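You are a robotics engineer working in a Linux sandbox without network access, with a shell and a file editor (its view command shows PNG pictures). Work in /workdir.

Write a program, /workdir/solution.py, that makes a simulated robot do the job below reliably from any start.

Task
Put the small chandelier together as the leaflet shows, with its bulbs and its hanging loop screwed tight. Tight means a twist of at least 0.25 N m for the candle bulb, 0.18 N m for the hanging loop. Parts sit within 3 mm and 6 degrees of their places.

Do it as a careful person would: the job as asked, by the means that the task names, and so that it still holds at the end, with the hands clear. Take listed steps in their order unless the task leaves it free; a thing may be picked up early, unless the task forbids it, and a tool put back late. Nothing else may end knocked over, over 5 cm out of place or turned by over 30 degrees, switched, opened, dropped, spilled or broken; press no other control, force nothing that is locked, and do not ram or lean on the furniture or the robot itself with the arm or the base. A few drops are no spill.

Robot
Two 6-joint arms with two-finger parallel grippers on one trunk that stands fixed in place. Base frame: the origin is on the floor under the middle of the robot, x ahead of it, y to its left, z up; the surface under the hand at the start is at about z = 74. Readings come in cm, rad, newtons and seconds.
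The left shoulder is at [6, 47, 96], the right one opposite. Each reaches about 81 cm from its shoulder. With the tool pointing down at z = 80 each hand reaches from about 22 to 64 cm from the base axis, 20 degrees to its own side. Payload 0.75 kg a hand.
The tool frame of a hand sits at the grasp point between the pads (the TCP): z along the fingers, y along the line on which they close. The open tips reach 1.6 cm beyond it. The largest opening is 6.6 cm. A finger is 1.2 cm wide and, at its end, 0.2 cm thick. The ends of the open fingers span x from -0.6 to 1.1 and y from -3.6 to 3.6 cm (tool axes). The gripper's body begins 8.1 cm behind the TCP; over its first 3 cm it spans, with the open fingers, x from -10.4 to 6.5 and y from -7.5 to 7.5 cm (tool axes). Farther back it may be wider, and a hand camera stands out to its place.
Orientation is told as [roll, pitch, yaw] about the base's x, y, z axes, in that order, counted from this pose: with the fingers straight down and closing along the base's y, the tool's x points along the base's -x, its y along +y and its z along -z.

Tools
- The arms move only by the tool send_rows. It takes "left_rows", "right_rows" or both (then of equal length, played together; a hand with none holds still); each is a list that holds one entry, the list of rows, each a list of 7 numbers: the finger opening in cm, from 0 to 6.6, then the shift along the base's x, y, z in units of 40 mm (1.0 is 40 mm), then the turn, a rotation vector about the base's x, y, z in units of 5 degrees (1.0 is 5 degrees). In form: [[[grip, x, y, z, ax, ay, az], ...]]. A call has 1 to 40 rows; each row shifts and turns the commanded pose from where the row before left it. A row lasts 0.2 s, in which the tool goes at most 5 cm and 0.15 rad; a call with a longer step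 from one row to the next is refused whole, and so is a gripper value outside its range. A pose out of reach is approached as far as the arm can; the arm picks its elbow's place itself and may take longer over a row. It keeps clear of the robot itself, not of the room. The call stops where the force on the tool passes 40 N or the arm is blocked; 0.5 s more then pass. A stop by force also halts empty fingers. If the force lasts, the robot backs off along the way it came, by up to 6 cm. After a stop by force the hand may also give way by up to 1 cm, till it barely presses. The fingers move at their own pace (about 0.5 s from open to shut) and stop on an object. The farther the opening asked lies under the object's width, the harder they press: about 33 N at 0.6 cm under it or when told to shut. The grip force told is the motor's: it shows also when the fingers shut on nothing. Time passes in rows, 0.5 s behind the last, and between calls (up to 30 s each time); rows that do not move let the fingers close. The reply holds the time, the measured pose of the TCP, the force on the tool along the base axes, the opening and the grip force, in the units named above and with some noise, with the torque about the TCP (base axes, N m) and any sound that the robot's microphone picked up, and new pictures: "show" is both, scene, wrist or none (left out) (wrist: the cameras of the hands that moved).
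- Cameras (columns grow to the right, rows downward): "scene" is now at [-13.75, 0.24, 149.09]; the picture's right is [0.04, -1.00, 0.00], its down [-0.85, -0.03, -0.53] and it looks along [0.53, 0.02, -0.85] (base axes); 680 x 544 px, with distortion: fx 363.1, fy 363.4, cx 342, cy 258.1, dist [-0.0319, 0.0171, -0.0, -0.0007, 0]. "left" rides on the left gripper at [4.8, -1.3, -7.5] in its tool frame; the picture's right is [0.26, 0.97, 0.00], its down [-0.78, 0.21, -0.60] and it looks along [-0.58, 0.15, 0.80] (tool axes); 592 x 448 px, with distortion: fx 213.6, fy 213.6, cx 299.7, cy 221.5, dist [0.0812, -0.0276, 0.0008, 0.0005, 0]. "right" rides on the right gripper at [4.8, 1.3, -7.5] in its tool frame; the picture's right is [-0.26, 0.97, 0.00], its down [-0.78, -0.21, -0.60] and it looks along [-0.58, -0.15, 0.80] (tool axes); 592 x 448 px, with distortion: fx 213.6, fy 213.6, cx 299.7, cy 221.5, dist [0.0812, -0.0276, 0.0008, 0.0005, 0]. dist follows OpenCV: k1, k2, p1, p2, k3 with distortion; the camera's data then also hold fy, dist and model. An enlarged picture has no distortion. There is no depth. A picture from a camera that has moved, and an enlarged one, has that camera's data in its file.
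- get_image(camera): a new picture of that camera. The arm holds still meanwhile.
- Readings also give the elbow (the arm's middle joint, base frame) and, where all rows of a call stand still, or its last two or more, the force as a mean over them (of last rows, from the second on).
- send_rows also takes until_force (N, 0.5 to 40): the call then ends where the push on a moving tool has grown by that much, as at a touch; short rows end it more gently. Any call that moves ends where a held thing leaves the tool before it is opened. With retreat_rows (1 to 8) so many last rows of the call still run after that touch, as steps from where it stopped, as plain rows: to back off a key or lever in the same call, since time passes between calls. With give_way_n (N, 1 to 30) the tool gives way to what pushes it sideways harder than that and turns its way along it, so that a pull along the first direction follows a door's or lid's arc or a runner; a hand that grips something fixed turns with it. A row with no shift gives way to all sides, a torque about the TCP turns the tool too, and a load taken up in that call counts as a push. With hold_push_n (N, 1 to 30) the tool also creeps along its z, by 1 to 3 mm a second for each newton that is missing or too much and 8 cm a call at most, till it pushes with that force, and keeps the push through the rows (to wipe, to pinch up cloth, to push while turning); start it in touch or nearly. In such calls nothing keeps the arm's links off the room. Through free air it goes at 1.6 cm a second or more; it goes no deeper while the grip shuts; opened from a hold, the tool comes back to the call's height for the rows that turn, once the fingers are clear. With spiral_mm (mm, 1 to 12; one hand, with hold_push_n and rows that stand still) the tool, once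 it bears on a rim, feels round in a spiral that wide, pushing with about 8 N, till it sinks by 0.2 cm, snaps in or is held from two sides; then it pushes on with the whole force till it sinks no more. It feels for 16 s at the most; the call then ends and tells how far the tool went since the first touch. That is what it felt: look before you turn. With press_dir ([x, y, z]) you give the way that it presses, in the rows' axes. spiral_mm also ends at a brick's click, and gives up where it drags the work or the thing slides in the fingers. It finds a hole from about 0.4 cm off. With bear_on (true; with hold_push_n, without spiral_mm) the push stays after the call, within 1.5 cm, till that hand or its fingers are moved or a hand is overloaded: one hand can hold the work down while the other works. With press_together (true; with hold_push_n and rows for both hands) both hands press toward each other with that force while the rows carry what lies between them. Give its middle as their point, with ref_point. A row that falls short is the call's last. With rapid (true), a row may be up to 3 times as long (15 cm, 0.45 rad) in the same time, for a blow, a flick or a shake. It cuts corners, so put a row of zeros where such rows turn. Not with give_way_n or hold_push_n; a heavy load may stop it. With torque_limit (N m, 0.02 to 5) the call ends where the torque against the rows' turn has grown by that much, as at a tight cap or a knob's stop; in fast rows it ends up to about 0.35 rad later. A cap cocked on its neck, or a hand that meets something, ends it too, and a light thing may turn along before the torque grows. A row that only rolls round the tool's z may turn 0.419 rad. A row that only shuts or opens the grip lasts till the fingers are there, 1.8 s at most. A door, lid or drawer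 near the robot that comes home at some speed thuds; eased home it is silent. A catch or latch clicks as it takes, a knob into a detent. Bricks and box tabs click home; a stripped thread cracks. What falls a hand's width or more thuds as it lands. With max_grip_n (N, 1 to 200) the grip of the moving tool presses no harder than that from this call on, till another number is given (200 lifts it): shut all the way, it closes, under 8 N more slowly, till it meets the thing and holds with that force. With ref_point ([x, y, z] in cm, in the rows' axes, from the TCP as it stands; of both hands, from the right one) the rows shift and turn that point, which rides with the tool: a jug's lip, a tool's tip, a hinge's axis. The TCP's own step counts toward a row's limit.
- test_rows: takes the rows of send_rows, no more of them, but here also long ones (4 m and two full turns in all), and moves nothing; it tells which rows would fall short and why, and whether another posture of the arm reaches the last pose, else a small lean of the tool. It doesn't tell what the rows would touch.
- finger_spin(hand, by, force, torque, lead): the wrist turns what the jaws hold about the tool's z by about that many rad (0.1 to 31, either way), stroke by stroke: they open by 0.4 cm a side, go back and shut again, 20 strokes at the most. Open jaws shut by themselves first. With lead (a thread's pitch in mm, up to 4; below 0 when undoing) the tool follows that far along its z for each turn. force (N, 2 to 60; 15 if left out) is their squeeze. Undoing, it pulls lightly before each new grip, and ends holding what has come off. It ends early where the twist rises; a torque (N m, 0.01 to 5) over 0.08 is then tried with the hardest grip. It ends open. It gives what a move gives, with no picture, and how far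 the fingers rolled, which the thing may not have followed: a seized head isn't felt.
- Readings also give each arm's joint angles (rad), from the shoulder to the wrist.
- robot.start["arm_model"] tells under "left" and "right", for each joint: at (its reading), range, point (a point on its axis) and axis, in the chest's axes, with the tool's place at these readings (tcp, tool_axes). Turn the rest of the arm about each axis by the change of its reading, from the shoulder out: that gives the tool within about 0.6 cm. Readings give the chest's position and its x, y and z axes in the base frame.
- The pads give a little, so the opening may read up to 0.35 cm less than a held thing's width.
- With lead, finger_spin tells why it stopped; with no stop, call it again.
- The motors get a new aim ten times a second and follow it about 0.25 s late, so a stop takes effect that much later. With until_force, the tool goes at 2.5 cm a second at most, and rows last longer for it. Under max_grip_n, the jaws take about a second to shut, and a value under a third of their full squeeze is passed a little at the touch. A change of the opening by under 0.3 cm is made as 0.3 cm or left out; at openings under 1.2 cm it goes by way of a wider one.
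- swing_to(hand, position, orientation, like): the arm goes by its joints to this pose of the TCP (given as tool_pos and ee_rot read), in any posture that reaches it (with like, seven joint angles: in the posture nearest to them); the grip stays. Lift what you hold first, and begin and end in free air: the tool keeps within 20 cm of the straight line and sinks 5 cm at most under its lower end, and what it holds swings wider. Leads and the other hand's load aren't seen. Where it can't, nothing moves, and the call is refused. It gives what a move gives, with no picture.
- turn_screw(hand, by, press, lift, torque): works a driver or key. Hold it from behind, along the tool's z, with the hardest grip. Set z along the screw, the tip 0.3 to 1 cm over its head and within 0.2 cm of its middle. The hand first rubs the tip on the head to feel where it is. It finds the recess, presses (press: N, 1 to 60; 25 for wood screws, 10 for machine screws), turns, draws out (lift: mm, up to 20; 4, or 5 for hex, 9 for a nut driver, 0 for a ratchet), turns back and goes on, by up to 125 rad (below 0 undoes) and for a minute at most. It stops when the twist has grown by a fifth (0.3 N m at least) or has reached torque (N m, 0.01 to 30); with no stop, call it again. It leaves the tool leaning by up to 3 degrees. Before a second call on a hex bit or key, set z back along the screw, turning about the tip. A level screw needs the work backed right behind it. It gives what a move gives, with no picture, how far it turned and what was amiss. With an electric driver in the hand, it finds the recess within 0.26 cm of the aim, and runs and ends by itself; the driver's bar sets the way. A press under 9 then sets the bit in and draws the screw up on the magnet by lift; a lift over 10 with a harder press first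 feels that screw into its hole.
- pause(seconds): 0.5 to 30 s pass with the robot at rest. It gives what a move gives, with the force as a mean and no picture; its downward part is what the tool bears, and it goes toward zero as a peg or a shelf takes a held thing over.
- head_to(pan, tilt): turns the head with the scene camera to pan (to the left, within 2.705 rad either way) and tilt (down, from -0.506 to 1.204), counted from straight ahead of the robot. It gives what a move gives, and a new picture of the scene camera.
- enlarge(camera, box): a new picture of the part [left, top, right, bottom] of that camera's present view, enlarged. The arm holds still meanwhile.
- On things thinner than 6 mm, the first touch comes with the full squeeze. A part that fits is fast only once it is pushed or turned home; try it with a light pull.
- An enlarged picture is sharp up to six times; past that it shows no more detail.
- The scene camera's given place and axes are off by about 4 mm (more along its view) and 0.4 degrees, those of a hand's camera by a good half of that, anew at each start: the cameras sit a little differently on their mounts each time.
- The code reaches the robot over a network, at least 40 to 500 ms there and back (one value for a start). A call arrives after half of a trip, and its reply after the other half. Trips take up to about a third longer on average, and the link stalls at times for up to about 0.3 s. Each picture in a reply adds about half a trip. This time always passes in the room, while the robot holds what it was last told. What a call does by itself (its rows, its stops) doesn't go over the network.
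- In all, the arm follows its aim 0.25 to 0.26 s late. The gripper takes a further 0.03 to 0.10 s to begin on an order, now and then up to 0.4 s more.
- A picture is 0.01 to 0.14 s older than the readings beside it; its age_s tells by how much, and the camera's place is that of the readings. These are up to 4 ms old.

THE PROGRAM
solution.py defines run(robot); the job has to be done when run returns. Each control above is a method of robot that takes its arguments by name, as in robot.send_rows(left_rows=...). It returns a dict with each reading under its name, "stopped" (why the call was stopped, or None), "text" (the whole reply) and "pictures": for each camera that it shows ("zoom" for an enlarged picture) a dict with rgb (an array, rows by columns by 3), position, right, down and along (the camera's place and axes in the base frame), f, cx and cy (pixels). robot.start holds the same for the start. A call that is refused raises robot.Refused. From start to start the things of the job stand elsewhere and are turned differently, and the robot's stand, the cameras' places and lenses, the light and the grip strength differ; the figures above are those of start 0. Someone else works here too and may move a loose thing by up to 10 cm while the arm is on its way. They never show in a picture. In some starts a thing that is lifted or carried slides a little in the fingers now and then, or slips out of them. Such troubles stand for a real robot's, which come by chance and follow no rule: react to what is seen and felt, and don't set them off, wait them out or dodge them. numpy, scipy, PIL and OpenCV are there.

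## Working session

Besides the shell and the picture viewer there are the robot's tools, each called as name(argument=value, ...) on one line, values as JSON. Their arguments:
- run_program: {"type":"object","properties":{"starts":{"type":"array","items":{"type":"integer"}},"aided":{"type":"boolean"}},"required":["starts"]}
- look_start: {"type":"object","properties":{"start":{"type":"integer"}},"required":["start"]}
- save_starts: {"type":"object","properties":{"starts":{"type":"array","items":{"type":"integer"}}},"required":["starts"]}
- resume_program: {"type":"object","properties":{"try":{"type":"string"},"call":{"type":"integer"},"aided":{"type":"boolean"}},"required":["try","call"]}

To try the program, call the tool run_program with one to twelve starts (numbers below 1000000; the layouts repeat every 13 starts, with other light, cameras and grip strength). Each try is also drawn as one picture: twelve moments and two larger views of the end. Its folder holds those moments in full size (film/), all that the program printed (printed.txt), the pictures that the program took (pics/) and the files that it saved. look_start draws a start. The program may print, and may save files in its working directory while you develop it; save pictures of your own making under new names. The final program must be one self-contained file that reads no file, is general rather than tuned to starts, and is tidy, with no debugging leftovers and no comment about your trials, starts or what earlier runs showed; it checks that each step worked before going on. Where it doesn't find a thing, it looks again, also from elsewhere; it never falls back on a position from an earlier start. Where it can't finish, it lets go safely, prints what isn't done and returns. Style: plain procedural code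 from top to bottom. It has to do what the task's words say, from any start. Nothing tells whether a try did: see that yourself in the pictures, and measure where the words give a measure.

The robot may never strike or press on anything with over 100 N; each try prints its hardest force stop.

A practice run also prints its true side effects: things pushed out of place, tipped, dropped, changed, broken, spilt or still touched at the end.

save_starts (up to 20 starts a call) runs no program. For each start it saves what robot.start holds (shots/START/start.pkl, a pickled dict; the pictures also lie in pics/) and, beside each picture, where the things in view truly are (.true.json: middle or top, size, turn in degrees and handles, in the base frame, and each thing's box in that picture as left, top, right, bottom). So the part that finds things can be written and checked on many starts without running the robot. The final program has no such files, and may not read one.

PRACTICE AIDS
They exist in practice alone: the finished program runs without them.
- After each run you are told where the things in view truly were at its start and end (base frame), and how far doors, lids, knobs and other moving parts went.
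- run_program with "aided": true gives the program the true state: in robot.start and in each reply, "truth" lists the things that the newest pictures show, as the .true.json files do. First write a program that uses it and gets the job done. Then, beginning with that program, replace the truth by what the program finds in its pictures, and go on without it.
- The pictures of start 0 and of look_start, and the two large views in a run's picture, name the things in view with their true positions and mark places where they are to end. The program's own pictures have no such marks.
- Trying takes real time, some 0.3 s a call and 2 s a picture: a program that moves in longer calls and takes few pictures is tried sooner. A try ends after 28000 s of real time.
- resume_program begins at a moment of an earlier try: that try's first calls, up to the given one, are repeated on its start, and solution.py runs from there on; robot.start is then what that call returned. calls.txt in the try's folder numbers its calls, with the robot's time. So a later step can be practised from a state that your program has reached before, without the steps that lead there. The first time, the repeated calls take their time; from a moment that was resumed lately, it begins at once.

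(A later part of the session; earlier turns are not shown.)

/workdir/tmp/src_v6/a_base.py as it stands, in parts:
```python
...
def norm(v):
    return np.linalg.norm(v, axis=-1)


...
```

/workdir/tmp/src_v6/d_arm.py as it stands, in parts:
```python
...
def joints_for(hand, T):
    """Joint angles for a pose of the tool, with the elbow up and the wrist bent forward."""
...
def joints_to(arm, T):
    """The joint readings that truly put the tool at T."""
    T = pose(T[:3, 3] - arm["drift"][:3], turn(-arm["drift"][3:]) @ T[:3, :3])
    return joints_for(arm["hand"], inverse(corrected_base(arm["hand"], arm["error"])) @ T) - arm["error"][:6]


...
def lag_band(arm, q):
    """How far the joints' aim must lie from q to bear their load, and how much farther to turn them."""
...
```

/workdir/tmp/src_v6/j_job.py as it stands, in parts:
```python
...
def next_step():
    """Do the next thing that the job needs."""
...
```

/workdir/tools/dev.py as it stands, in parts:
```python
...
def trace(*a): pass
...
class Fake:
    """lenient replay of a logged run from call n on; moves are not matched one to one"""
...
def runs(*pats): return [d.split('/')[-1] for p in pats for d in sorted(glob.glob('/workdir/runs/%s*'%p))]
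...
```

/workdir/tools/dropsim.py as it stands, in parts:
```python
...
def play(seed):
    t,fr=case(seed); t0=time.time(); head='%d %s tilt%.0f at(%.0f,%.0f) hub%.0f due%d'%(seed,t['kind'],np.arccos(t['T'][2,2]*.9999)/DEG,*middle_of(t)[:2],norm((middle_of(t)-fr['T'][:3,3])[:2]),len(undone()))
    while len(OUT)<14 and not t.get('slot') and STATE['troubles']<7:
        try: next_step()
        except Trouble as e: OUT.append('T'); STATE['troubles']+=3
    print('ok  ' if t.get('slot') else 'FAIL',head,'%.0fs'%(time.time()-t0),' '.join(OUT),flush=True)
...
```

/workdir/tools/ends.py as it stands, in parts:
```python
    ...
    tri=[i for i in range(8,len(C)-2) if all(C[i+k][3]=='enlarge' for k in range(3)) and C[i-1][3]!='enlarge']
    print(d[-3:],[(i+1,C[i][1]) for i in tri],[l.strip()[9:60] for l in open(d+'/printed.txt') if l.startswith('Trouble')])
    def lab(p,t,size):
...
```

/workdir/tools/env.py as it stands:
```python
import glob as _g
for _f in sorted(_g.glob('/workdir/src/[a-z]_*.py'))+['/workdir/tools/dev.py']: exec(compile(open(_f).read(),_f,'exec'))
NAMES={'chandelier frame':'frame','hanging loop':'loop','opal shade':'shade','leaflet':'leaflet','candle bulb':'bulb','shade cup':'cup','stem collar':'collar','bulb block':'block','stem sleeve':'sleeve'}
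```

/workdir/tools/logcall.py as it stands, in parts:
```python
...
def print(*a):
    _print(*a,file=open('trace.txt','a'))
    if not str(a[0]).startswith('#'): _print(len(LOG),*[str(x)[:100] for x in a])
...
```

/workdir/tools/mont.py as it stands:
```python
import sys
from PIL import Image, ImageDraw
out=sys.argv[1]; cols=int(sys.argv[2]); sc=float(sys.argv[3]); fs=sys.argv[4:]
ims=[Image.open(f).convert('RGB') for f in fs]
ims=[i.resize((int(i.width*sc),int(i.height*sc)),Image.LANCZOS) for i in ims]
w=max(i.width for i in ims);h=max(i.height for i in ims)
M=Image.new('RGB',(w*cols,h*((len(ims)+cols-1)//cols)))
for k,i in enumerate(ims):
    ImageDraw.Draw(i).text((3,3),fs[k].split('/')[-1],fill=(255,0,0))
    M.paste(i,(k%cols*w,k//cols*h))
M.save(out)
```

```bash
cd /workdir; grep -c "left the tool" runs/03[0126]_*/printed.txt | tr '\n' ' ' | sed 's/runs\///g; s/\/printed.txt//g; s/_start/:/g'; echo; awk '/^#(14[0-9]|1[5-9][0-9]|29[0-9]|3[01][0-9]) |^#LOOK|^Trouble/' runs/036_start3000/trace.txt | cut -c1-190 | head -60
```

```text
030:143:2 030:144:1 030:145:0 030:146:0 030:147:0 030:148:1 030:150:0 030:151:0 030:152:1 030:153:1 030:154:1 030:164:0 031:169:1 031:170:0 031:171:0 031:172:0 031:173:0 031:174:0 031:175:2 031:176:0 031:177:1 031:178:1 031:179:0 031:180:0 032:181:0 032:194:1 032:5005:1 032:5006:1 032:5007:0 032:5008:1 032:5009:0 032:5011:1 032:5013:0 032:5014:1 032:5015:0 032:5016:0 036:3000:1 036:3001:0 036:3002:0 036:3003:2 036:3004:1 036:3005:0 036:3006:2 036:3007:0 036:3008:1 036:3010:0 036:3011:1 036:3012:0 
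Trouble: stopped in row 4 (right hand): the held thing left the tool; the commanded pose is now the measured one
#144 send_rows  heard: thud, thud
Trouble: TEST DROP sleeve from [ 40. -10.  96.]
#151 REFRESH
#159 lying sleeve [ 46.07 -21.8   75.39] -0.00 148 191
#159 aloft sleeve [ 46.4  -21.84  75.41] 0.02 161 191
#LOOK 154 14 sleeve [ 46.3 -21.9  75.4] 0.0 -> [ 46.4 -21.8  75.4] 0.0 False True
#159 refreshed []
#159 CARRY sleeve right [ 46.4  -21.84  75.41] -> [36.04 -6.67 78.56] lean 75.00 0.00
#161 obs  [-0.05 0.04 0.27|0.3 -0.1 -0.1] sl [0.11 0.07 -0.09|-0.4 0.7 -8.3] ['73/85']
#163 obs  [-0.04 0.03 0.23|0.2 -0.1 -0.1] sl [0.01 -0.07 0.04|-0.3 -0.0 1.2] ['171/206']
Trouble: the sleeve or a thing near it is not where it was
#165 REFRESH
#168 refreshed []
#168 CARRY sleeve right [ 46.51 -21.83  75.28] -> [ 38.   -44.    75.39] lean -90.00 0.00
#170 obs  [-0.01 0.01 0.10|0.1 -0.2 -0.0] sl [0.07 0.08 0.06|0.6 -0.5 -0.0] ['55/69']
#172 DOUBT collar [ 37.57 -23.33  75.  ] {'found': 21, 'sighted': 98}
#172 obs  [-0.00 0.01 0.08|0.1 -0.2 -0.0] sl [0.01 -0.06 0.05|-0.4 0.0 2.5] ['149/182']
Trouble: the sleeve or a thing near it is not where it was
#174 REFRESH
#177 refreshed []
#177 CARRY sleeve right [ 46.47 -21.8   75.33] -> [ 27.17 -15.17  75.39] lean -90.00 0.00
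#179 obs  [-0.02 0.01 0.06|0.0 -0.1 -0.0] sl [0.06 0.03 0.04|0.7 -0.1 0.0] ['55/69']
#181 DOUBT collar [ 37.57 -23.33  75.  ] {'found': 19, 'sighted': 98}
#181 obs  [-0.02 0.01 0.06|0.0 -0.1 -0.0] sl [-0.00 0.00 -0.06|0.1 -0.2 -4.4] ['160/190']
Trouble: the sleeve or a thing near it is not where it was
#183 REFRESH
#186 refreshed []
#186 CARRY sleeve right [ 46.47 -21.8   75.33] -> [36.04 -6.67 78.56] lean -75.00 0.00
#188 obs  [0.00 -0.00 0.19|-0.2 -0.3 -0.0] sl [0.07 0.14 -0.00|-0.8 0.9 0.0] ['61/72']
#190 obs  [-0.01 0.01 0.19|-0.1 -0.3 0.0] sl [-0.01 0.01 -0.01|0.5 -0.5 -0.7] ['164/193']
#198 obs  [-0.24 0.05 -0.03|-0.2 0.4 0.2] sl [0.07 -0.02 -0.09|-0.2 -0.9 0.8] fr [0.03 -0.16 0.01|-0.1 -0.0 -0.1] ['221/239', '384/407']
Trouble: TEST DROP collar from [37. -8. 94.]
#LOOK 251 14 collar [ 33.9 -21.3  75. ] 1.0 -> [ 33.9 -21.3  75. ] 1.0 True True
#290 obs  [0.11 0.07 0.09|-0.1 -0.4 -0.1] lo [-0.04 0.03 -0.00|0.0 0.0 -0.4] ['41/41']
#295 send_rows  heard: thud
Trouble: TEST DROP loop from [ 44. -18.  90.]
#302 REFRESH
#310 lying loop [ 49.31 -26.02  74.92] -0.28 54 95
#310 aloft loop [ 48.03 -25.14  76.83] 0.94 115 141
#LOOK 305 14 loop [ 47.2 -25.3  77.2] 1.0 -> [ 48.  -25.1  76.8] 0.9 False True
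#310 refreshed []
#310 CARRY loop right [ 48.03 -25.14  76.83] -> [36.07 -6.6  89.2 ] lean -0.00 0.00
#312 obs  [0.20 -0.01 -0.07|-0.8 0.1 0.3] lo [-0.93 -1.35 1.26|22.8 -11.6 37.1] ['40/56']
#314 obs  [0.05 0.08 -0.01|-0.0 0.0 0.0] lo [0.33 -0.28 0.04|-2.9 -3.4 2.9] ['144/151']
Trouble: the loop or a thing near it is not where it was
#316 REFRESH
#319 refreshed []
Trouble: found no way to get a loop to its place
#319 REFRESH
Trouble: found no way to get a loop to its place
Trouble: found no way to get a loop to its place
Trouble: found no way to get a loop to its place
Trouble: found no way to get a loop to its place
Trouble: found no way to get a loop to its place
Trouble: found no way to get a loop to its place
Trouble: found no way to get a loop to its place
```

```bash
cd /workdir && ls runs/036_start3000/v01[4-9]* runs/036_start3000/v03*; 
```

```text
runs/036_start3000/v0159.jpg
runs/036_start3000/v0161.jpg
runs/036_start3000/v0163.jpg
runs/036_start3000/v0168.jpg
runs/036_start3000/v0170.jpg
runs/036_start3000/v0172.jpg
runs/036_start3000/v0177.jpg
runs/036_start3000/v0179.jpg
runs/036_start3000/v0181.jpg
runs/036_start3000/v0186.jpg
runs/036_start3000/v0188.jpg
runs/036_start3000/v0190.jpg
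runs/036_start3000/v0198.jpg
runs/036_start3000/v0310.jpg
runs/036_start3000/v0312.jpg
runs/036_start3000/v0314.jpg
runs/036_start3000/v0319.jpg
runs/036_start3000/v0322.jpg
runs/036_start3000/v0325.jpg
runs/036_start3000/v0328.jpg
runs/036_start3000/v0331.jpg
runs/036_start3000/v0334.jpg
runs/036_start3000/v0337.jpg
runs/036_start3000/v0340.jpg
```

```bash
cd /workdir && python tools/mont.py tmp/m.png 2 0.7 runs/036_start3000/v0163.jpg runs/036_start3000/v0172.jpg runs/036_start3000/v0310.jpg runs/036_start3000/v0314.jpg; for f in runs/036_*/trace.txt runs/030_*/trace.txt runs/034_*/trace.txt; do awk -v f=$f '/CARRY|DRAG/{c=$0} /^Trouble.*left the tool/{print substr(f,6,14), substr(c,1,100)}' $f; done
```

```text
036_start3000/ #61 DRAG right [ 47.27 -21.2   81.4 ] [27.61 -5.51 81.4 ] (np.complex128(39.04782855405067-8.3252448
036_start3003/ #62 DRAG left [44.58 14.7  81.4 ] [25.1   8.35 81.4 ] (np.complex128(36.31989150595308+4.76066104278
036_start3003/ #949 CARRY shade left [48.1  25.79 78.9 ] -> [43.08 14.12 79.01] lean -0.00 0.00
036_start3004/ #297 CARRY cup left [35.2  12.08 74.81] -> [54.8  25.36 78.56] lean -0.00 0.00
036_start3006/ #117 DRAG left [49.69  9.5  81.4 ] [24.97  8.01 81.4 ] (np.complex128(36.19283924418065+4.4411180278
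036_start3006/ #520 CARRY cup left [66.63 19.59 74.81] -> [24.83  7.17 78.57] lean -32.00 0.00
036_start3008/ #393 CARRY cup left [47.08 36.08 74.81] -> [50.31 16.93 78.62] lean -0.00 0.00
036_start3011/ #845 CARRY shade left [55.62 31.42 78.9 ] -> [42.31 -6.93 78.99] lean -32.00 0.00
030_start143/t #43 DRAG left [44.85 14.09 81.4 ] [27.62 14.85 81.4 ] (np.complex128(37.6470546787194+8.664590456075
030_start143/t #222 CARRY loop left [26.19 -4.09 76.51] -> [36.38  3.98 89.21] lean -0.00 0.00
030_start144/t #97 CARRY collar right [ 36.88 -20.15  75.  ] -> [26. -2. 74.] lean -0.00 0.00
030_start148/t #689 CARRY shade left [46.7 50.5 78.9] -> [50.16 15.82 79.  ] lean 20.00 0.00
030_start152/t #51 DRAG left [54.77 16.84 81.4 ] [23.51  0.09 81.4 ] (np.complex128(35.17386701080987+1.73844590369
030_start153/t #62 DRAG right [ 46.74 -22.27  81.4 ] [27.02 -4.27 81.4 ] (np.complex128(38.2312006378644-7.87538464
030_start154/t #26 DRAG left [49.15 17.87 81.4 ] [25.6  10.49 81.4 ] (np.complex128(36.69121701411844+6.50473451014
034_start107/t #85 DRAG left [50.01  9.43 81.4 ] [24.87  7.93 81.4 ] (np.complex128(36.12612070888701+4.44764417020
034_start113/t #493 CARRY cup left [67.94 34.28 74.81] -> [23.    1.09 78.56] lean -20.00 0.00
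034_start114/t #61 DRAG right [ 47.19 -22.4   81.4 ] [29.22 -5.74 81.4 ] (np.complex128(40.58220624914764-8.8665843
034_start115/t #153 CARRY loop right [32.06 -8.16 74.93] -> [26. -2. 74.] lean 64.00 0.00
```

View /workdir/tmp/m.png

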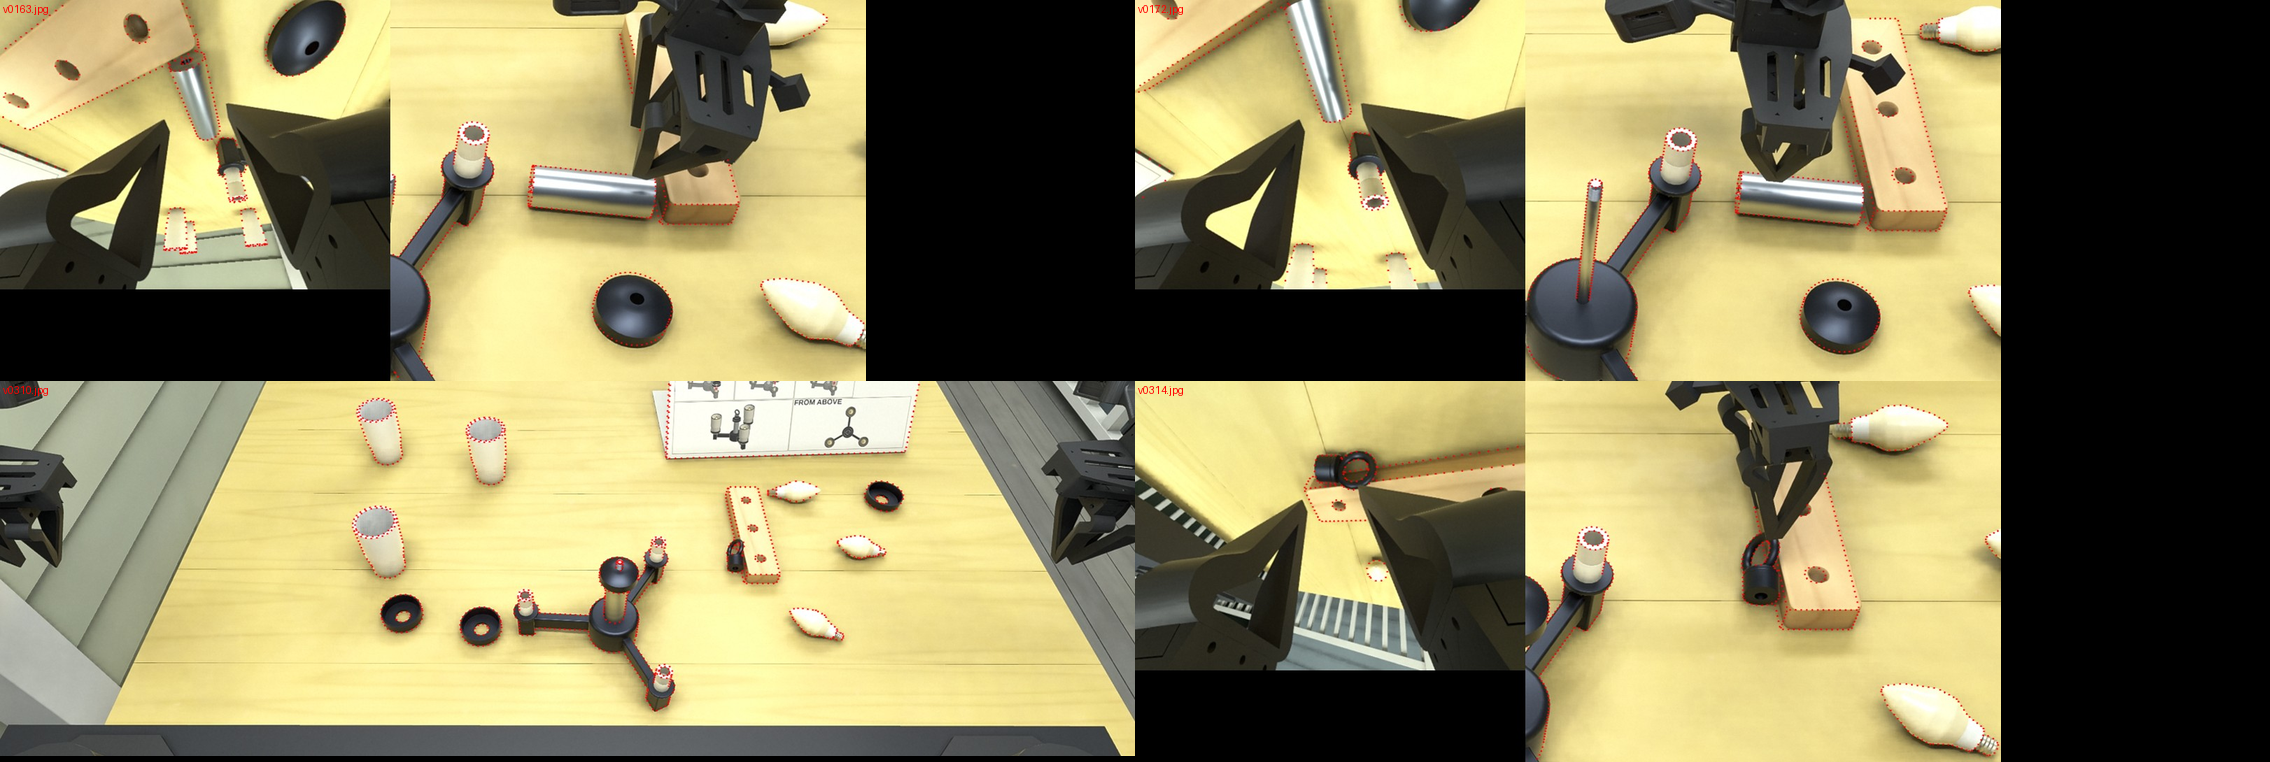

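```bash
cd /workdir && grep -B26 -A3 "does not go on" runs/036_start3006/trace.txt | cut -c1-170 | head -8;  awk '/^#(6[3-9][0-9]|7[0-9][0-9]|80[0-9]) (obs|CARRY|pinched|settled)/' runs/036_start3006/trace.txt | cut -c1-190;  echo; grep -B5 -A8 "held up" runs/036_start3005/trace.txt | cut -c1-190; echo; grep -B5 -A8 "missed the" runs/036_start3011/trace.txt | cut -c1-190; echo; grep -B8 -A8 "lined up" runs/036_start3003/trace.txt | cut -c1-190
```

```text
#781   in 19 [-0.12 -0.04  0.86] -0.02
#782   in 20 [-0.09 -0.06  0.87] 0.04
#783   in 21 [0.13 0.01 1.14] 0.39
#784   in 22 [0.19 0.08 1.19] 0.54
#785   in 23 [0.14 0.06 1.21] 0.40
#786   in 24 [0.11 0.03 1.17] 0.46
#787   in 25 [-0.11 -0.01  0.69] 0.12
#788   in 26 [ 0.07 -0.    0.92] 0.19
#664 obs  [0.10 -0.07 0.05|-0.1 -0.2 -0.1] bu [0.01 -0.01 -0.01|-0.1 0.1 -0.0] fr [0.02 0.01 0.01|0.1 -0.0 0.0] ['94/106', '42/42']
#713 obs  [0.11 -0.01 0.00|-0.1 -0.3 -0.2] bu [0.01 -0.01 0.01|-0.1 -0.2 -0.0] fr [-0.02 0.00 0.01|0.1 0.0 -0.0] ['96/107', '41/41']
#762 obs  [0.11 0.02 0.02|-0.0 -0.1 -0.0] bu [0.00 0.01 -0.00|0.1 0.0 0.0] fr [0.01 -0.00 0.01|0.1 -0.0 0.0] ['96/106', '41/41']

#280 send_rows  right hand out of reach, approached as far as the arm can: row 4 (row 4: the arm would meet the robot's body; short by 0.3 cm and 0.0 rad)
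#286 obs  [0.10 -0.03 0.05|0.1 -0.4 0.1] lo [0.08 0.21 0.00|-0.1 0.0 1.4] ['101/106']
#286 CARRY loop right [25.36 -9.26 76.51] -> [28. -6. 74.] lean -0.00 0.00
#288 obs  [-0.02 -0.02 -0.01|-0.2 -0.1 -0.1] lo [-0.06 0.01 -0.00|0.0 -0.0 -0.9] ['31/34']
#296 settled 6 [0.21 0.39 1.31]
Trouble: the right hand is held up
#298 REFRESH
#301 refreshed []
#301 CARRY loop right [25.42 -9.26 76.51] -> [26. -8. 74.] lean -0.00 0.00
#303 obs  [0.04 0.05 -0.09|-0.2 -0.1 -0.1] lo [-0.01 0.09 -0.00|-0.0 -0.0 -1.8] ['47/48']
#315 obs  [-0.07 -0.00 0.01|0.2 0.1 -0.1] lo [-0.09 -0.02 0.10|-0.1 0.3 2.4] ['60/61']
#323 obs  [-0.03 0.01 -0.06|0.2 0.2 -0.0] lo [-0.00 0.09 -0.00|-0.0 -0.0 0.1] ['66/74']
#323 CARRY loop left [25.91 -7.91 76.51] -> [35.35  2.75 89.2 ] lean -0.00 0.00
#327 obs  [0.06 0.16 0.02|0.1 -0.3 0.1] lo [0.03 -0.03 -0.00|-0.0 0.0 0.2] ['36/40']

#424 obs  [-0.04 0.03 0.01|0.1 -0.0 -0.1] cu [-0.02 0.01 0.09|0.0 0.3 -0.0] fr [-0.02 0.01 0.00|0.0 0.0 0.1] ['126/129', '229/243']
#424 RESULT cup [ 0.   -0.    0.09] 0.31
#424 CARRY cup left [57.21 21.11 74.81] -> [22.85 -0.5  78.6 ] lean -0.00 0.00
#426 obs  [-0.03 -0.02 -0.04|0.3 0.1 -0.0] cu [-0.01 -0.07 0.00|-0.0 -0.0 -0.0] ['70/81']
#429 pinched cup 0.00
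Trouble: the jaws missed the cup
#433 REFRESH
#436 lost cup [57.19 21.04 74.81] 6 47
#441 lying cup [49.67 24.11 74.82] 1.00 156 185
#LOOK 436 14 cup [49.7 24.1 74.8] 1.0 -> [49.7 24.1 74.8] 1.0 True True
#441 refreshed []
#441 CARRY cup left [49.67 24.11 74.82] -> [22.84 -0.43 78.56] lean 20.00 0.00
#443 obs  [0.02 0.02 0.03|0.1 0.4 -0.0] cu [0.06 0.01 -0.00|0.0 -0.0 0.0] ['72/72']
#451 obs  [0.07 -0.05 0.04|-0.1 -0.3 0.2] cu [0.01 -0.01 0.04|-0.8 2.1 0.0] fr [-0.04 -0.02 0.00|-0.0 -0.0 -0.2] ['55/61', '107/118']

#996   in 13 [ 0.   -0.02 -0.64] 0.02
#1004 down 8 [-0.06 -0.11 -0.03] 0.01 0.50
#1010 obs  [-0.01 0.16 0.01|0.1 -0.0 0.0] sh [-0.06 -0.01 -0.01|0.1 0.3 -0.0] fr [0.03 -0.00 0.02|-0.0 -0.0 0.1] ['403/411', '182/194']
#1010 RESULT shade [-0.11 -0.07 -0.05] 0.38
#1010 CARRY shade left [42.23 29.09 76.83] -> [25.11  4.44 79.01] lean -48.00 0.00
#1012 obs  [-0.02 0.11 -0.06|0.0 -0.1 0.1] sh [0.00 -0.01 0.04|-0.2 -0.0 0.0] ['147/166']
#1019 settled 5 [-0.08  0.04 -0.05]
#1024 obs  [-0.03 0.01 -0.06|0.1 -0.1 0.1] sh [0.02 0.01 -0.03|0.1 0.0 0.1] fr [-0.10 0.00 0.00|-0.0 -0.0 -0.2] ['194/219', '0/0']
Trouble: the shade cannot be lined up with its place
#1028 REFRESH
#1031 refreshed []
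#1034 obs  [-0.03 0.06 -0.06|0.1 0.2 -0.1] sh [0.29 -0.01 0.08|-0.0 -3.6 -0.1] ['264/288']
#1042 obs  [-0.01 0.02 0.05|0.1 0.0 -0.1] sh [0.02 -0.03 -0.00|-0.0 0.0 -0.0] ['306/328']
#1042 CARRY shade left [42.13 48.08 78.9 ] -> [25.21  4.42 78.99] lean -0.00 0.00
#1044 obs  [0.00 0.00 0.02|0.1 0.1 0.0] sh [-0.01 -0.03 0.00|-0.0 -0.0 0.0] ['147/147']
#1051 obs  [0.10 0.08 -0.04|0.1 0.2 -0.1] sh [0.15 0.33 -0.08|2.8 -1.2 -0.2] fr [-0.09 0.07 0.00|-0.1 0.1 -0.1] ['463/512', '181/202']
#1055 obs  [0.15 0.04 0.00|0.4 0.1 0.1] sh [0.03 -0.02 -0.00|-0.1 -0.2 -0.1] fr [-0.06 0.03 0.01|-0.1 0.1 -0.1] ['380/423', '59/63']
```

```bash
cd /workdir && awk '/^#(59[0-9]|6[0-6][0-9]) /' runs/036_start3006/trace.txt | cut -c1-190 | head -50; grep -A14 "does not go on" runs/036_start3006/trace.txt | cut -c1-170; awk '/^#(26[0-9]|27[0-9]|28[0-9]) /' runs/036_start3005/trace.txt | cut -c1-190; grep -h "out of reach" runs/036_*/trace.txt runs/034_*/trace.txt| cut -c1-200 | head -20
```

```text
#591 obs  [-0.02 0.01 -0.07|0.1 0.1 -0.1] cu [-0.05 -0.02 0.02|0.0 -0.0 -0.0] fr [0.02 -0.02 0.01|-0.0 0.0 -0.2] ['50/53', '239/245']
#591 RESULT cup [-0.07  0.02  0.  ] 0.03
#591 CARRY bulb left [54.04 52.02 75.56] -> [40.14 -6.14 81.56] lean 64.00 0.00
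#593 obs  [-0.02 -0.06 0.13|0.1 -0.2 0.0] bu [-0.01 0.07 -0.03|-0.1 0.0 0.0] ['71/75']
#602 settled 6 [-0.02 -0.03  0.15]
#607 obs  [0.11 -0.01 -0.01|-0.0 -0.1 -0.0] bu [0.02 0.01 -0.09|0.3 1.0 -0.0] fr [0.09 -0.04 0.01|0.1 -0.1 0.2] ['90/102', '42/42']
#613 settled 5 [ 0.16  0.07 -0.15]
#615 obs  [0.07 0.03 -0.00|0.0 -0.1 -0.1] bu [-0.01 0.02 0.00|0.2 0.1 0.0] fr [-0.02 0.00 0.01|0.1 -0.0 0.0] ['93/105', '44/44']
#664 obs  [0.10 -0.07 0.05|-0.1 -0.2 -0.1] bu [0.01 -0.01 -0.01|-0.1 0.1 -0.0] fr [0.02 0.01 0.01|0.1 -0.0 0.0] ['94/106', '42/42']
Trouble: the bulb does not go on
#813 REFRESH
#816 refreshed []
#819 obs  [0.10 0.03 0.00|0.1 -0.1 0.1] bu [0.13 -0.05 -0.62|-0.5 -1.1 0.8] ['114/136']
#827 obs  [0.05 0.06 0.03|0.2 -0.1 -0.0] bu [-0.01 0.08 -0.03|-0.2 -0.0 0.1] ['135/145']
#827 CARRY bulb left [35.97 29.95 75.56] -> [40.23 -6.14 81.52] lean 55.00 0.00
#829 obs  [-0.01 -0.06 0.03|-0.2 -0.2 -0.1] bu [-0.01 0.04 -0.02|-0.2 0.0 0.1] ['69/73']
#840 settled 6 [ 0.04 -0.05  0.05]
#845 obs  [0.11 0.04 0.01|-0.1 -0.3 -0.3] bu [-0.09 0.01 -0.04|0.2 0.7 -0.0] fr [-0.01 -0.01 0.00|-0.0 -0.1 0.2] ['86/95', '40/42']
#850 obs  [0.12 -0.04 0.00|-0.2 -0.4 -0.1] bu [-0.02 0.01 -0.00|0.1 0.2 0.0] fr [0.04 -0.00 0.01|0.1 -0.1 -0.1] ['94/97', '32/33']
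#859   in 9 [-0.04 -0.06 -0.51] 0.02
#862 down 3 [-0.05 -0.07 -0.04] 0.01 0.36
#868 obs  [0.01 0.05 -0.05|0.0 0.0 -0.0] bu [-0.01 -0.08 0.02|0.9 0.0 -0.0] fr [-0.07 0.03 0.00|0.0 -0.0 -0.1] ['46/47', '19/26']
#868 RESULT bulb [-0.06 -0.02  0.03] 0.93
#872 obs  [0.03 0.05 -0.03|-0.0 -0.1 -0.0] fr [0.03 0.03 0.00|-0.0 0.0 -0.5] bu [0.08 0.05 -0.21|-1.3 0.5 -0.0] ['80/91', '42/46']
#261 down 13 [-0.03  0.1   0.2 ] 0.00 0.40
#267 obs  [0.00 0.07 -0.04|0.2 -0.1 -0.1] co [0.01 -0.11 0.02|-0.0 0.1 -0.0] fr [-0.00 -0.00 0.01|-0.1 0.1 0.0] ['55/55', '205/210']
#267 RESULT collar [-0.02 -0.06  0.01] 0.04
#267 CARRY loop right [ 40.07 -36.08  74.92] -> [26. -8. 74.] lean 64.00 0.00
#269 obs  [-0.10 -0.03 0.10|-0.0 0.2 0.1] lo [0.02 -0.02 -0.07|-0.0 -1.0 0.3] ['65/66']
#278 obs  [0.00 -0.01 0.09|0.0 0.1 0.0] lo [0.00 0.09 0.05|-0.2 0.3 -1.1] ['145/148']
#279 send_rows  right hand out of reach, approached as far as the arm can: row 3 (row 3: the arm would meet the robot's body; short by 0.5 cm and 0.0 rad)
#280 send_rows  right hand out of reach, approached as far as the arm can: row 4 (row 4: the arm would meet the robot's body; short by 0.3 cm and 0.0 rad)
#286 obs  [0.10 -0.03 0.05|0.1 -0.4 0.1] lo [0.08 0.21 0.00|-0.1 0.0 1.4] ['101/106']
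#286 CARRY loop right [25.36 -9.26 76.51] -> [28. -6. 74.] lean -0.00 0.00
#288 obs  [-0.02 -0.02 -0.01|-0.2 -0.1 -0.1] lo [-0.06 0.01 -0.00|0.0 -0.0 -0.9] ['31/34']
#279 send_rows  right hand out of reach, approached as far as the arm can: row 3 (row 3: the arm would meet the robot's body; short by 0.5 cm and 0.0 rad)
#280 send_rows  right hand out of reach, approached as far as the arm can: row 4 (row 4: the arm would meet the robot's body; short by 0.3 cm and 0.0 rad)
#585 send_rows  left hand out of reach, approached as far as the arm can: row 1 (row 1: the arm would meet the robot's body; short by 0.7 cm and 0.017 rad)
```

```bash
cd /workdir && export OMP_NUM_THREADS=1 && cat > tmp/a.py <<'E'
exec(open('tools/env.py').read())
np.set_printoptions(precision=1,suppress=True,linewidth=220)
F=Fake('036_start3006',591)
_creep=creep
def creep(arm,T,free=True):
    q=arm['q']; miss=joints_to(arm,T)-q; mid,play=lag_band(arm,q); z0=arm['T'][2,3]
    _creep(arm,T,free)
    if F.n>606 and F.n<650: print(F.n,'%.2f'%(arm['T'][2,3]),'miss',miss*1e3,'aim',(joints_for(arm['hand'],arm['aim'])-arm['q']-mid)*1e3,'mv',(arm['q']-q)*1e3,'pl',play[:3]*1e3,'mid',mid[:3]*1e3)
    if F.n>=650: print(arm['q'],arm['rub'],arm['lag']*1e3); raise Done
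try: next_step()
except Done: pass
E
timeout 550 python tmp/a.py
```

```text
609 87.48 miss [ -4.9  -7.7  31.7  11.9  -4.3 -33.5] aim [ -7.2 -16.6  37.8  19.6  -5.5 -41.2] mv [ -4.9   2.4   3.4   3.2  -2.4 -20.6] pl [ 5.3  9.  10.8] mid [  6.7 -33.   14.4]
610 87.41 miss [ -0.  -10.1  28.4   8.7  -1.9 -12.9] aim [ -6.6 -18.7  31.7  15.5  -2.1 -33.5] mv [ -0.2  -0.7   7.7  10.6  -4.6 -12.1] pl [ 5.5  5.4 10.8] mid [  6.2 -37.4  14.4]
611 86.98 miss [ 0.2 -9.4 20.7 -1.9  2.7 -0.8] aim [ -5.3 -19.8  25.3   6.5   1.5 -27.8] mv [ -1.4  -3.5  14.7 -12.5   5.2  -5.3] pl [ 5.5  5.4 12.4] mid [  6.2 -37.4  18.9]
612 87.18 miss [ 1.7 -5.9  6.  10.6 -2.5  4.5] aim [  0.6 -19.   27.5   9.1 -12.  -25.7] mv [ 4.4  0.1 -2.9  5.2  6.1 35.8] pl [ 5.5 12.7 13.7] mid [  6.2 -41.7  23.1]
613 87.15 miss [ -2.7  -6.    8.9   5.4  -8.5 -31.2] aim [ -6.1 -22.   30.1   9.6  -6.8 -39.6] mv [ 0.1 -1.1  3.2  2.7 -6.6 -2.9] pl [ 5.1 12.7 13.7] mid [  4.7 -41.7  23.1]
616 87.22 miss [ -2.5  -1.7  11.    8.9  -6.4 -40.3] aim [ -5.1 -18.7  34.5  16.5  -0.3 -37. ] mv [ -3.3  -3.9   2.7  -0.5  -9.5 -31.2] pl [ 5.1 12.7 13.7] mid [  4.7 -41.7  23.1]
617 87.09 miss [ 0.8  0.7  8.4  8.8  3.5 -7.6] aim [ -2.3   8.4  35.   17.3   4.9 -35.3] mv [ 6.1  1.1  4.8  5.5  1.2 -2.1] pl [ 5.1 14.1 13.8] mid [  4.9 -43.8  23.1]
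618 87.13 miss [-5.3  1.9  3.4  4.2  1.7 -7.8] aim [ -5.2  11.   31.   16.2   2.8 -32.1] mv [-2.7 -0.2  1.8  4.3  3.1 -8.5] pl [ 4.5 14.1 15.1] mid [  2.7 -43.7  27.6]
619 86.91 miss [-2.6  1.3  1.7 -0.4 -1.2  1.4] aim [ -2.1  13.6  20.1   8.8   5.1 -23.1] mv [-4.8 -2.2 14.   7.5 -2.5 -9.8] pl [ 4.5 14.1 15. ] mid [  2.4 -43.7  27.7]
620 87.40 miss [  2.2   5.5 -12.4  -7.1   0.8   9.4] aim [  0.6   3.8  17.8   4.    0.8 -19.1] mv [  4.5   9.7 -39.9 -14.9   4.2  34.7] pl [ 4.3 11.2 15.3] mid [  3.2 -39.2  28.7]
621 86.98 miss [ -2.3 -11.3  27.8   4.9  -1.5 -18.3] aim [ -5.6 -14.7  19.6   7.6   3.9 -26.3] mv [ 0.5 -1.9 15.6  0.1 -7.1 -0.6] pl [ 3.9  9.4 14.2] mid [  2.  -41.8  33.1]
622 86.82 miss [ -2.8  -1.4  11.8   8.1   3.4 -25.7] aim [ -3.2 -15.7  17.1   4.3   4.9 -23.3] mv [ -4.8   0.7   7.6   8.3   1.1 -20.5] pl [ 3.9  9.3 14.7] mid [  2.  -41.7  35.1]
623 86.80 miss [ 1.9 -1.3  4.1  0.1  2.1 -5.9] aim [  0.9 -17.8  19.5   3.3   3.2 -22.1] mv [ 3.6  0.7  0.6  1.7  2.6 -1.4] pl [ 3.8  9.3 15. ] mid [  2.3 -41.7  36.2]
624 86.74 miss [-1.7 -1.7  3.6 -1.5 -0.6 -4.8] aim [ -1.9 -19.8  20.8   3.9  -2.  -23.4] mv [-2.3  0.8  1.1 -0.3  5.5 -2.1] pl [ 3.5  9.3 15. ] mid [  1.3 -41.7  36.2]
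625 86.57 miss [ 0.6 -1.4  2.4 -0.7 -6.4 -3.8] aim [  2.  -17.9  12.7   3.5  -2.8 -17. ] mv [ 0.6 -2.6  9.8  0.8 -5.4 -9.5] pl [ 3.2  9.3 14.9] mid [  1.9 -41.7  36.2]
626 87.24 miss [ 0.   6.6 -7.8  0.6 -2.4  0.5] aim [  1.9  11.9   7.2   4.4  -6.8 -17.6] mv [  0.1   2.  -24.6  -0.9   2.2   1.1] pl [ 3.2 11.8 14.7] mid [  1.9 -44.3  35.6]
627 86.85 miss [ 0.  -8.1 17.7 -3.5 -1.2 11.7] aim [ -0.1 -14.   18.    4.   -1.8 -13.4] mv [  1.7  -1.3   8.4 -11.5  -4.4  31.3] pl [ 3.2 11.9 14.8] mid [  1.9 -44.4  35.5]
628 86.51 miss [ -1.7   0.8   8.9  11.    1.2 -27. ] aim [ -3.4   5.9  13.8   7.2  -0.3 -16.2] mv [ -0.5   1.3  10.8   6.6  -1.9 -16.4] pl [ 3.2 11.9 15.1] mid [  1.9 -44.3  36.5]
629 87.05 miss [ -1.3   5.8  -2.5   6.9   1.4 -16.6] aim [ -3.5  12.2   4.3   7.7  -2.  -19.2] mv [ -0.9  -0.1 -13.9   4.7   1.3  -7.3] pl [ 3.2 11.9 14.8] mid [  1.9 -44.3  35.7]
630 86.81 miss [-0.2 -4.3 12.2 -1.9  2.8  0.6] aim [ -3.  -11.1  16.3   2.2   1.6  -8.7] mv [ -0.4  -0.2   4.5  -7.3   3.4 -10.1] pl [ 3.2 11.9 14.9] mid [  1.9 -44.4  35.7]
631 86.62 miss [ 0.1 -1.8  7.5  6.4 -1.2  8.4] aim [ -3.2 -11.9   9.5  -0.7   1.8  -5.8] mv [ 0.3 -0.3 10.9  9.1 -0.4 20.9] pl [ 3.2 11.9 15. ] mid [  1.9 -44.3  36.2]
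632 86.92 miss [ -0.2   2.1  -3.7  -1.4  -1.8 -16. ] aim [ -2.6   7.8  -1.2  -0.6  -1.1 -11.5] mv [ -0.5  -0.   -9.1   1.8  -3.4 -10.8] pl [ 3.2 11.9 14.5] mid [  1.9 -44.3  34.8]
633 86.77 miss [ 0.3 -3.6  5.8 -5.4  3.2  0.4] aim [-2.6 -9.8 12.6  2.5  0.5 -7.3] mv [  0.1   0.3  -0.2 -10.7   5.4  -3. ] pl [ 3.2 11.9 14.6] mid [  1.9 -44.3  34.7]
634 86.76 miss [ 0.2  1.1  5.7  7.3 -3.5 -1.5] aim [-0.8  8.5 16.9 10.5 -6.2 -8.7] mv [-1.7  1.  -2.4 -1.9  0.9  2.5] pl [ 3.2 11.9 14.6] mid [  1.9 -44.3  34.8]
635 86.83 miss [ 1.9 -1.8  8.2  8.4 -3.9 -2.1] aim [  1.7  -7.1  16.4   3.3  -2.4 -10.1] mv [ 2.  -0.8  4.7 13.  -5.8  1.8] pl [ 3.2 11.9 14.6] mid [  1.9 -44.3  34.8]
636 86.73 miss [-0.1 -2.4  3.5 -5.1  2.3 -2.6] aim [ 1.1 -8.2 14.  -2.6  5.1 -7.6] mv [ 0.3 -1.   2.5 -5.2  0.  -1.6] pl [ 3.2 11.9 14.8] mid [  1.9 -44.3  35.7]
637 86.78 miss [-0.4  2.7  0.7  1.7  1.2 -4.9] aim [  1.   10.6  12.3   2.7   0.3 -10.2] mv [ 0.1 -1.4  2.3  0.7  5.  -0.8] pl [ 3.2 11.9 14.8] mid [  1.9 -44.3  35.7]
638 87.20 miss [-0.5  1.  -1.4 -0.2 -3.  -1.1] aim [  0.9   8.8   8.6   5.4  -7.7 -10.6] mv [ -0.    2.8 -19.4  -3.4   3.    1. ] pl [ 3.2 11.9 14.8] mid [  1.9 -44.3  35.8]
639 87.17 miss [-0.4 -7.6 18.4  1.  -4.4  3.5] aim [  1.2 -14.2  23.    0.2  -6.9  -2.8] mv [-0.2  0.2  2.6  5.4 -3.7 12.5] pl [ 3.2 11.2 13.7] mid [  1.9 -45.3  40.2]
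640 86.71 miss [-0.2 -7.2 15.8 -4.2 -0.8 -9.5] aim [  0.7 -16.1  15.   -5.7  -2.7 -11.7] mv [ 0.3 -3.9 20.9  0.3 -4.4 -4.6] pl [ 3.2 11.2 13.7] mid [  1.9 -45.3  40.2]
641 86.86 miss [ -0.6   3.3  -5.5  -1.9   1.8 -11.3] aim [-2.4 10.1 -6.5 -4.8  3.5 -7.3] mv [ -0.1   0.1  -5.7  -1.5  -0.4 -13.4] pl [ 3.2 12.2 13.6] mid [  1.9 -46.4  40.1]
642 87.29 miss [-0.5  0.3  0.4 -1.5  3.   4.8] aim [-2.3 10.5  5.1 -5.  -1.4 -4.3] mv [ -0.2  -0.4 -10.9   0.9   6.7  13.7] pl [ 3.2 12.2 13.6] mid [  1.9 -46.4  40.1]
643 86.71 miss [-0.3 -5.3 11.7 -4.8 -2.1 -3. ] aim [ -2.9 -13.2   5.3  -4.4   3.4   0.7] mv [ 0.5  0.2 14.3 -4.2 -7.1 -1.3] pl [ 3.2 12.2 12.3] mid [  1.9 -46.5  40.7]
644 86.99 miss [ -0.9   5.5  -3.4   3.8   2.  -12.5] aim [-3.4 13.4 -5.7  0.   4.6 -5.2] mv [ -0.4  -1.6  -3.2   5.9  -1.4 -12.9] pl [ 3.2 12.2 11.5] mid [  1.9 -46.4  38.5]
645 87.21 miss [-0.5  1.7  0.2 -4.3  4.9  5.7] aim [-3.6 14.8  3.8  0.7  5.3 -4. ] mv [ 0.2 -0.2 -8.8 -6.2  2.8 13.3] pl [ 3.2 12.2 11.5] mid [  1.9 -46.4  38.4]
646 87.24 miss [-0.6 -2.1  9.2  0.4  3.2 -3.6] aim [ -3.6 -10.2  15.9   0.6   0.4  -6.3] mv [-0.3  0.8 -1.5 -0.5  7.4 -1. ] pl [ 3.2 12.2 10. ] mid [  1.9 -46.4  40.7]
647 86.70 miss [-0.3 -3.5 10.7  0.6 -4.1 -2. ] aim [ -3.  -11.4   3.   -3.1   0.    4.3] mv [ -0.2  -2.   21.3   3.6  -5.7 -10.3] pl [ 3.2 12.2 10. ] mid [  1.9 -46.4  40.7]
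648 86.73 miss [ -0.2   6.6 -11.1   0.3  -0.6   0.3] aim [ -2.3  13.9 -16.   -3.3   0.9   7.8] mv [-0.6 -0.7  0.6  0.6 -1.1 -3.9] pl [ 3.2 12.2  9. ] mid [  1.9 -46.3  38.4]
649 87.36 miss [  0.4   6.8 -11.6  -0.6   0.6   4.8] aim [-2.4 15.8  2.3 -0.4 -2.1  4.9] mv [  0.2   2.8 -25.5  -2.6   2.6   5.8] pl [ 3.2 12.2  9. ] mid [  1.9 -46.3  38.4]
[-1.3  1.   1.   1.2  1.2  1.3] [1.2 0.7 1.1 1.1 0.4 2. ] [  1.9 -21.4  47.6  20.4 -21.9 -31.8]
```

```bash
cd /workdir && export OMP_NUM_THREADS=1 && cat > tmp/a.py <<'E'
exec(open('tools/env.py').read())
import re
np.set_printoptions(precision=1,suppress=True,linewidth=220)
for R in ('030','034','036'):
    n=[];s=[];lag=[];rub=[]
    for r in runs(R):
        L=open('runs/%s/trace.txt'%r).read().split('\n')
        for a,b in zip(L,L[1:]):
            if ' down ' in b and '  in ' in a: n.append(int(a.split()[2]))
            if ' settled 6' in a: s.append(norm(np.array(re.findall(r'-?\d+\.\d*',a.split('[')[1]),float)))
        for p in glob.glob('runs/%s/ck*.pkl'%r):
            A=pickle.load(open(p,'rb'))[1]
            for a in A.values(): lag.append(a['lag']); rub.append(a['rub'])
    print(R,'enter its',np.percentile(n,[50,75,90,97,100]),len(n),'settled6',len(s),np.percentile(s,[50,90,100])*10)
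    print('   |lag| 50/90/99',*np.percentile(np.abs(lag),[50,90,99],axis=0)*1e3); print('   rub 10/50/90/99',*np.percentile(rub,[10,50,90,99],axis=0))
E
timeout 550 python tmp/a.py; cat tmp/laglearn.py | head -70
```

```text
030 enter its [ 9.  11.  14.7 20.4 30. ] 144 settled6 14 [1.9 2.7 3.6]
   |lag| 50/90/99 [1.  1.3 2.1 1.3 1.6 2. ] [ 3.1  5.8 11.4  4.   5.4  5.4] [ 4.6  8.8 18.8  9.4 10.4 11. ]
   rub 10/50/90/99 [0.7 0.9 0.6 0.7 0.6 0.7] [1.2 1.  0.9 1.3 1.3 1.2] [1.6 1.2 1.1 2.  1.7 1.7] [2.1 1.4 1.4 2.4 2.4 2.1]
034 enter its [10.  13.  16.3 22.2 39. ] 128 settled6 12 [1.  3.1 3.6]
   |lag| 50/90/99 [1.  0.8 1.7 1.1 1.  1.8] [2.8 3.2 5.7 2.8 3.5 4.4] [ 4.9  8.  16.4 13.6 10.4  9.8]
   rub 10/50/90/99 [0.8 0.9 0.7 0.8 0.6 0.7] [1.2 1.1 0.9 1.3 1.2 1.2] [1.6 1.2 1.2 1.8 1.7 1.7] [2.1 1.4 1.4 2.5 2.1 2.3]
036 enter its [11.  15.  18.  26.2 39. ] 128 settled6 16 [ 1.2  2.8 13.8]
   |lag| 50/90/99 [1.  1.2 2.4 1.1 1.4 1.8] [2.5 4.7 9.1 3.5 5.6 4.6] [ 4.7  9.1 18.1 11.  14.   9. ]
   rub 10/50/90/99 [0.7 0.8 0.6 0.7 0.6 0.5] [1.1 1.  0.9 1.2 1.2 1.1] [1.5 1.2 1.2 1.7 1.8 1.6] [1.9 1.4 1.5 2.2 2.4 1.9]
__name__='x'
exec(open('tmp/aimres.py').read())
import os
if os.path.exists('tmp/seqs.pkl'): S=pickle.load(open('tmp/seqs.pkl','rb'))
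else:
    S=[]
    for r in runs('030','034'):
        s=[]
        for n,h,rows,q0,q1,aq,k in seq(r):
            if isinstance(rows,str): s.append((n,h,rows)); continue
            m,p=lag_band(dict(hand=h,lag=np.zeros(6),rub=np.ones(6)),q1); T,pl,ax=chain(h,q1)
            J=np.cross(ax,T[:3,3]-pl).T
            s.append((n,h,len(rows),rows[0][0],q0,q1,aq,m,p,J,len(k)>1))
        S.append(s)
    pickle.dump(S,open('tmp/seqs.pkl','wb'))
def ev(g,gd=.3,thr=.08,clip=.015,gr=0):
    errs=[]
    for s in S:
        lag={h:np.zeros(6) for h in HANDS}; rub={h:np.ones(6) for h in HANDS}; since=9; lastn=0; bad={h:False for h in HANDS}
        for e in s:
            if len(e)==3: bad[e[1]]=e[2]=='stop'; continue
            n,h,cnt,grip,q0,q1,aq,m,p,J,opt=e
            since=0 if n-lastn>1 else since+1; lastn=n
            if opt or bad[h] or np.abs(aq-q1).max()>.12: continue
            mid,play=m+lag[h],p*rub[h]; pred=np.clip(q0,aq-mid-play,aq-mid+play)
            mv=np.abs(q1-q0)*LEVERS>thr; sense=np.sign(q1-q0); L=aq-q1-mid
            res=np.clip(L-np.where(mv,sense*play,np.clip(L,-play,play)),-clip,clip)
            if cnt==1 and (grip>0 or since<2):
                errs.append(norm(J@(pred-q1))); lag[h]=lag[h]+g*res; rub[h]=np.clip(rub[h]+gr*sense*mv*res/play,.3,3)
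            elif cnt>1:
                if cnt>10: res=np.where(np.abs(L-sense*play)<np.abs(L+sense*play),res,np.clip(L+sense*play,-clip,clip))
                lag[h]=lag[h]+gd*res; rub[h]=np.clip(rub[h]+.15*np.sign(L)*res/play,.3,3)
    errs=np.array(errs); print(g,gd,thr,clip,gr,len(errs),'mean %.3f'%errs.mean(),np.percentile(errs,[50,90,99]).round(3))
for g in (0,.15,.3,.5,.7): ev(g)
ev(.3,.5); ev(.5,.5); ev(.3,.3,.15); ev(.3,.3,.04); ev(.3,.3,gr=.1)
```

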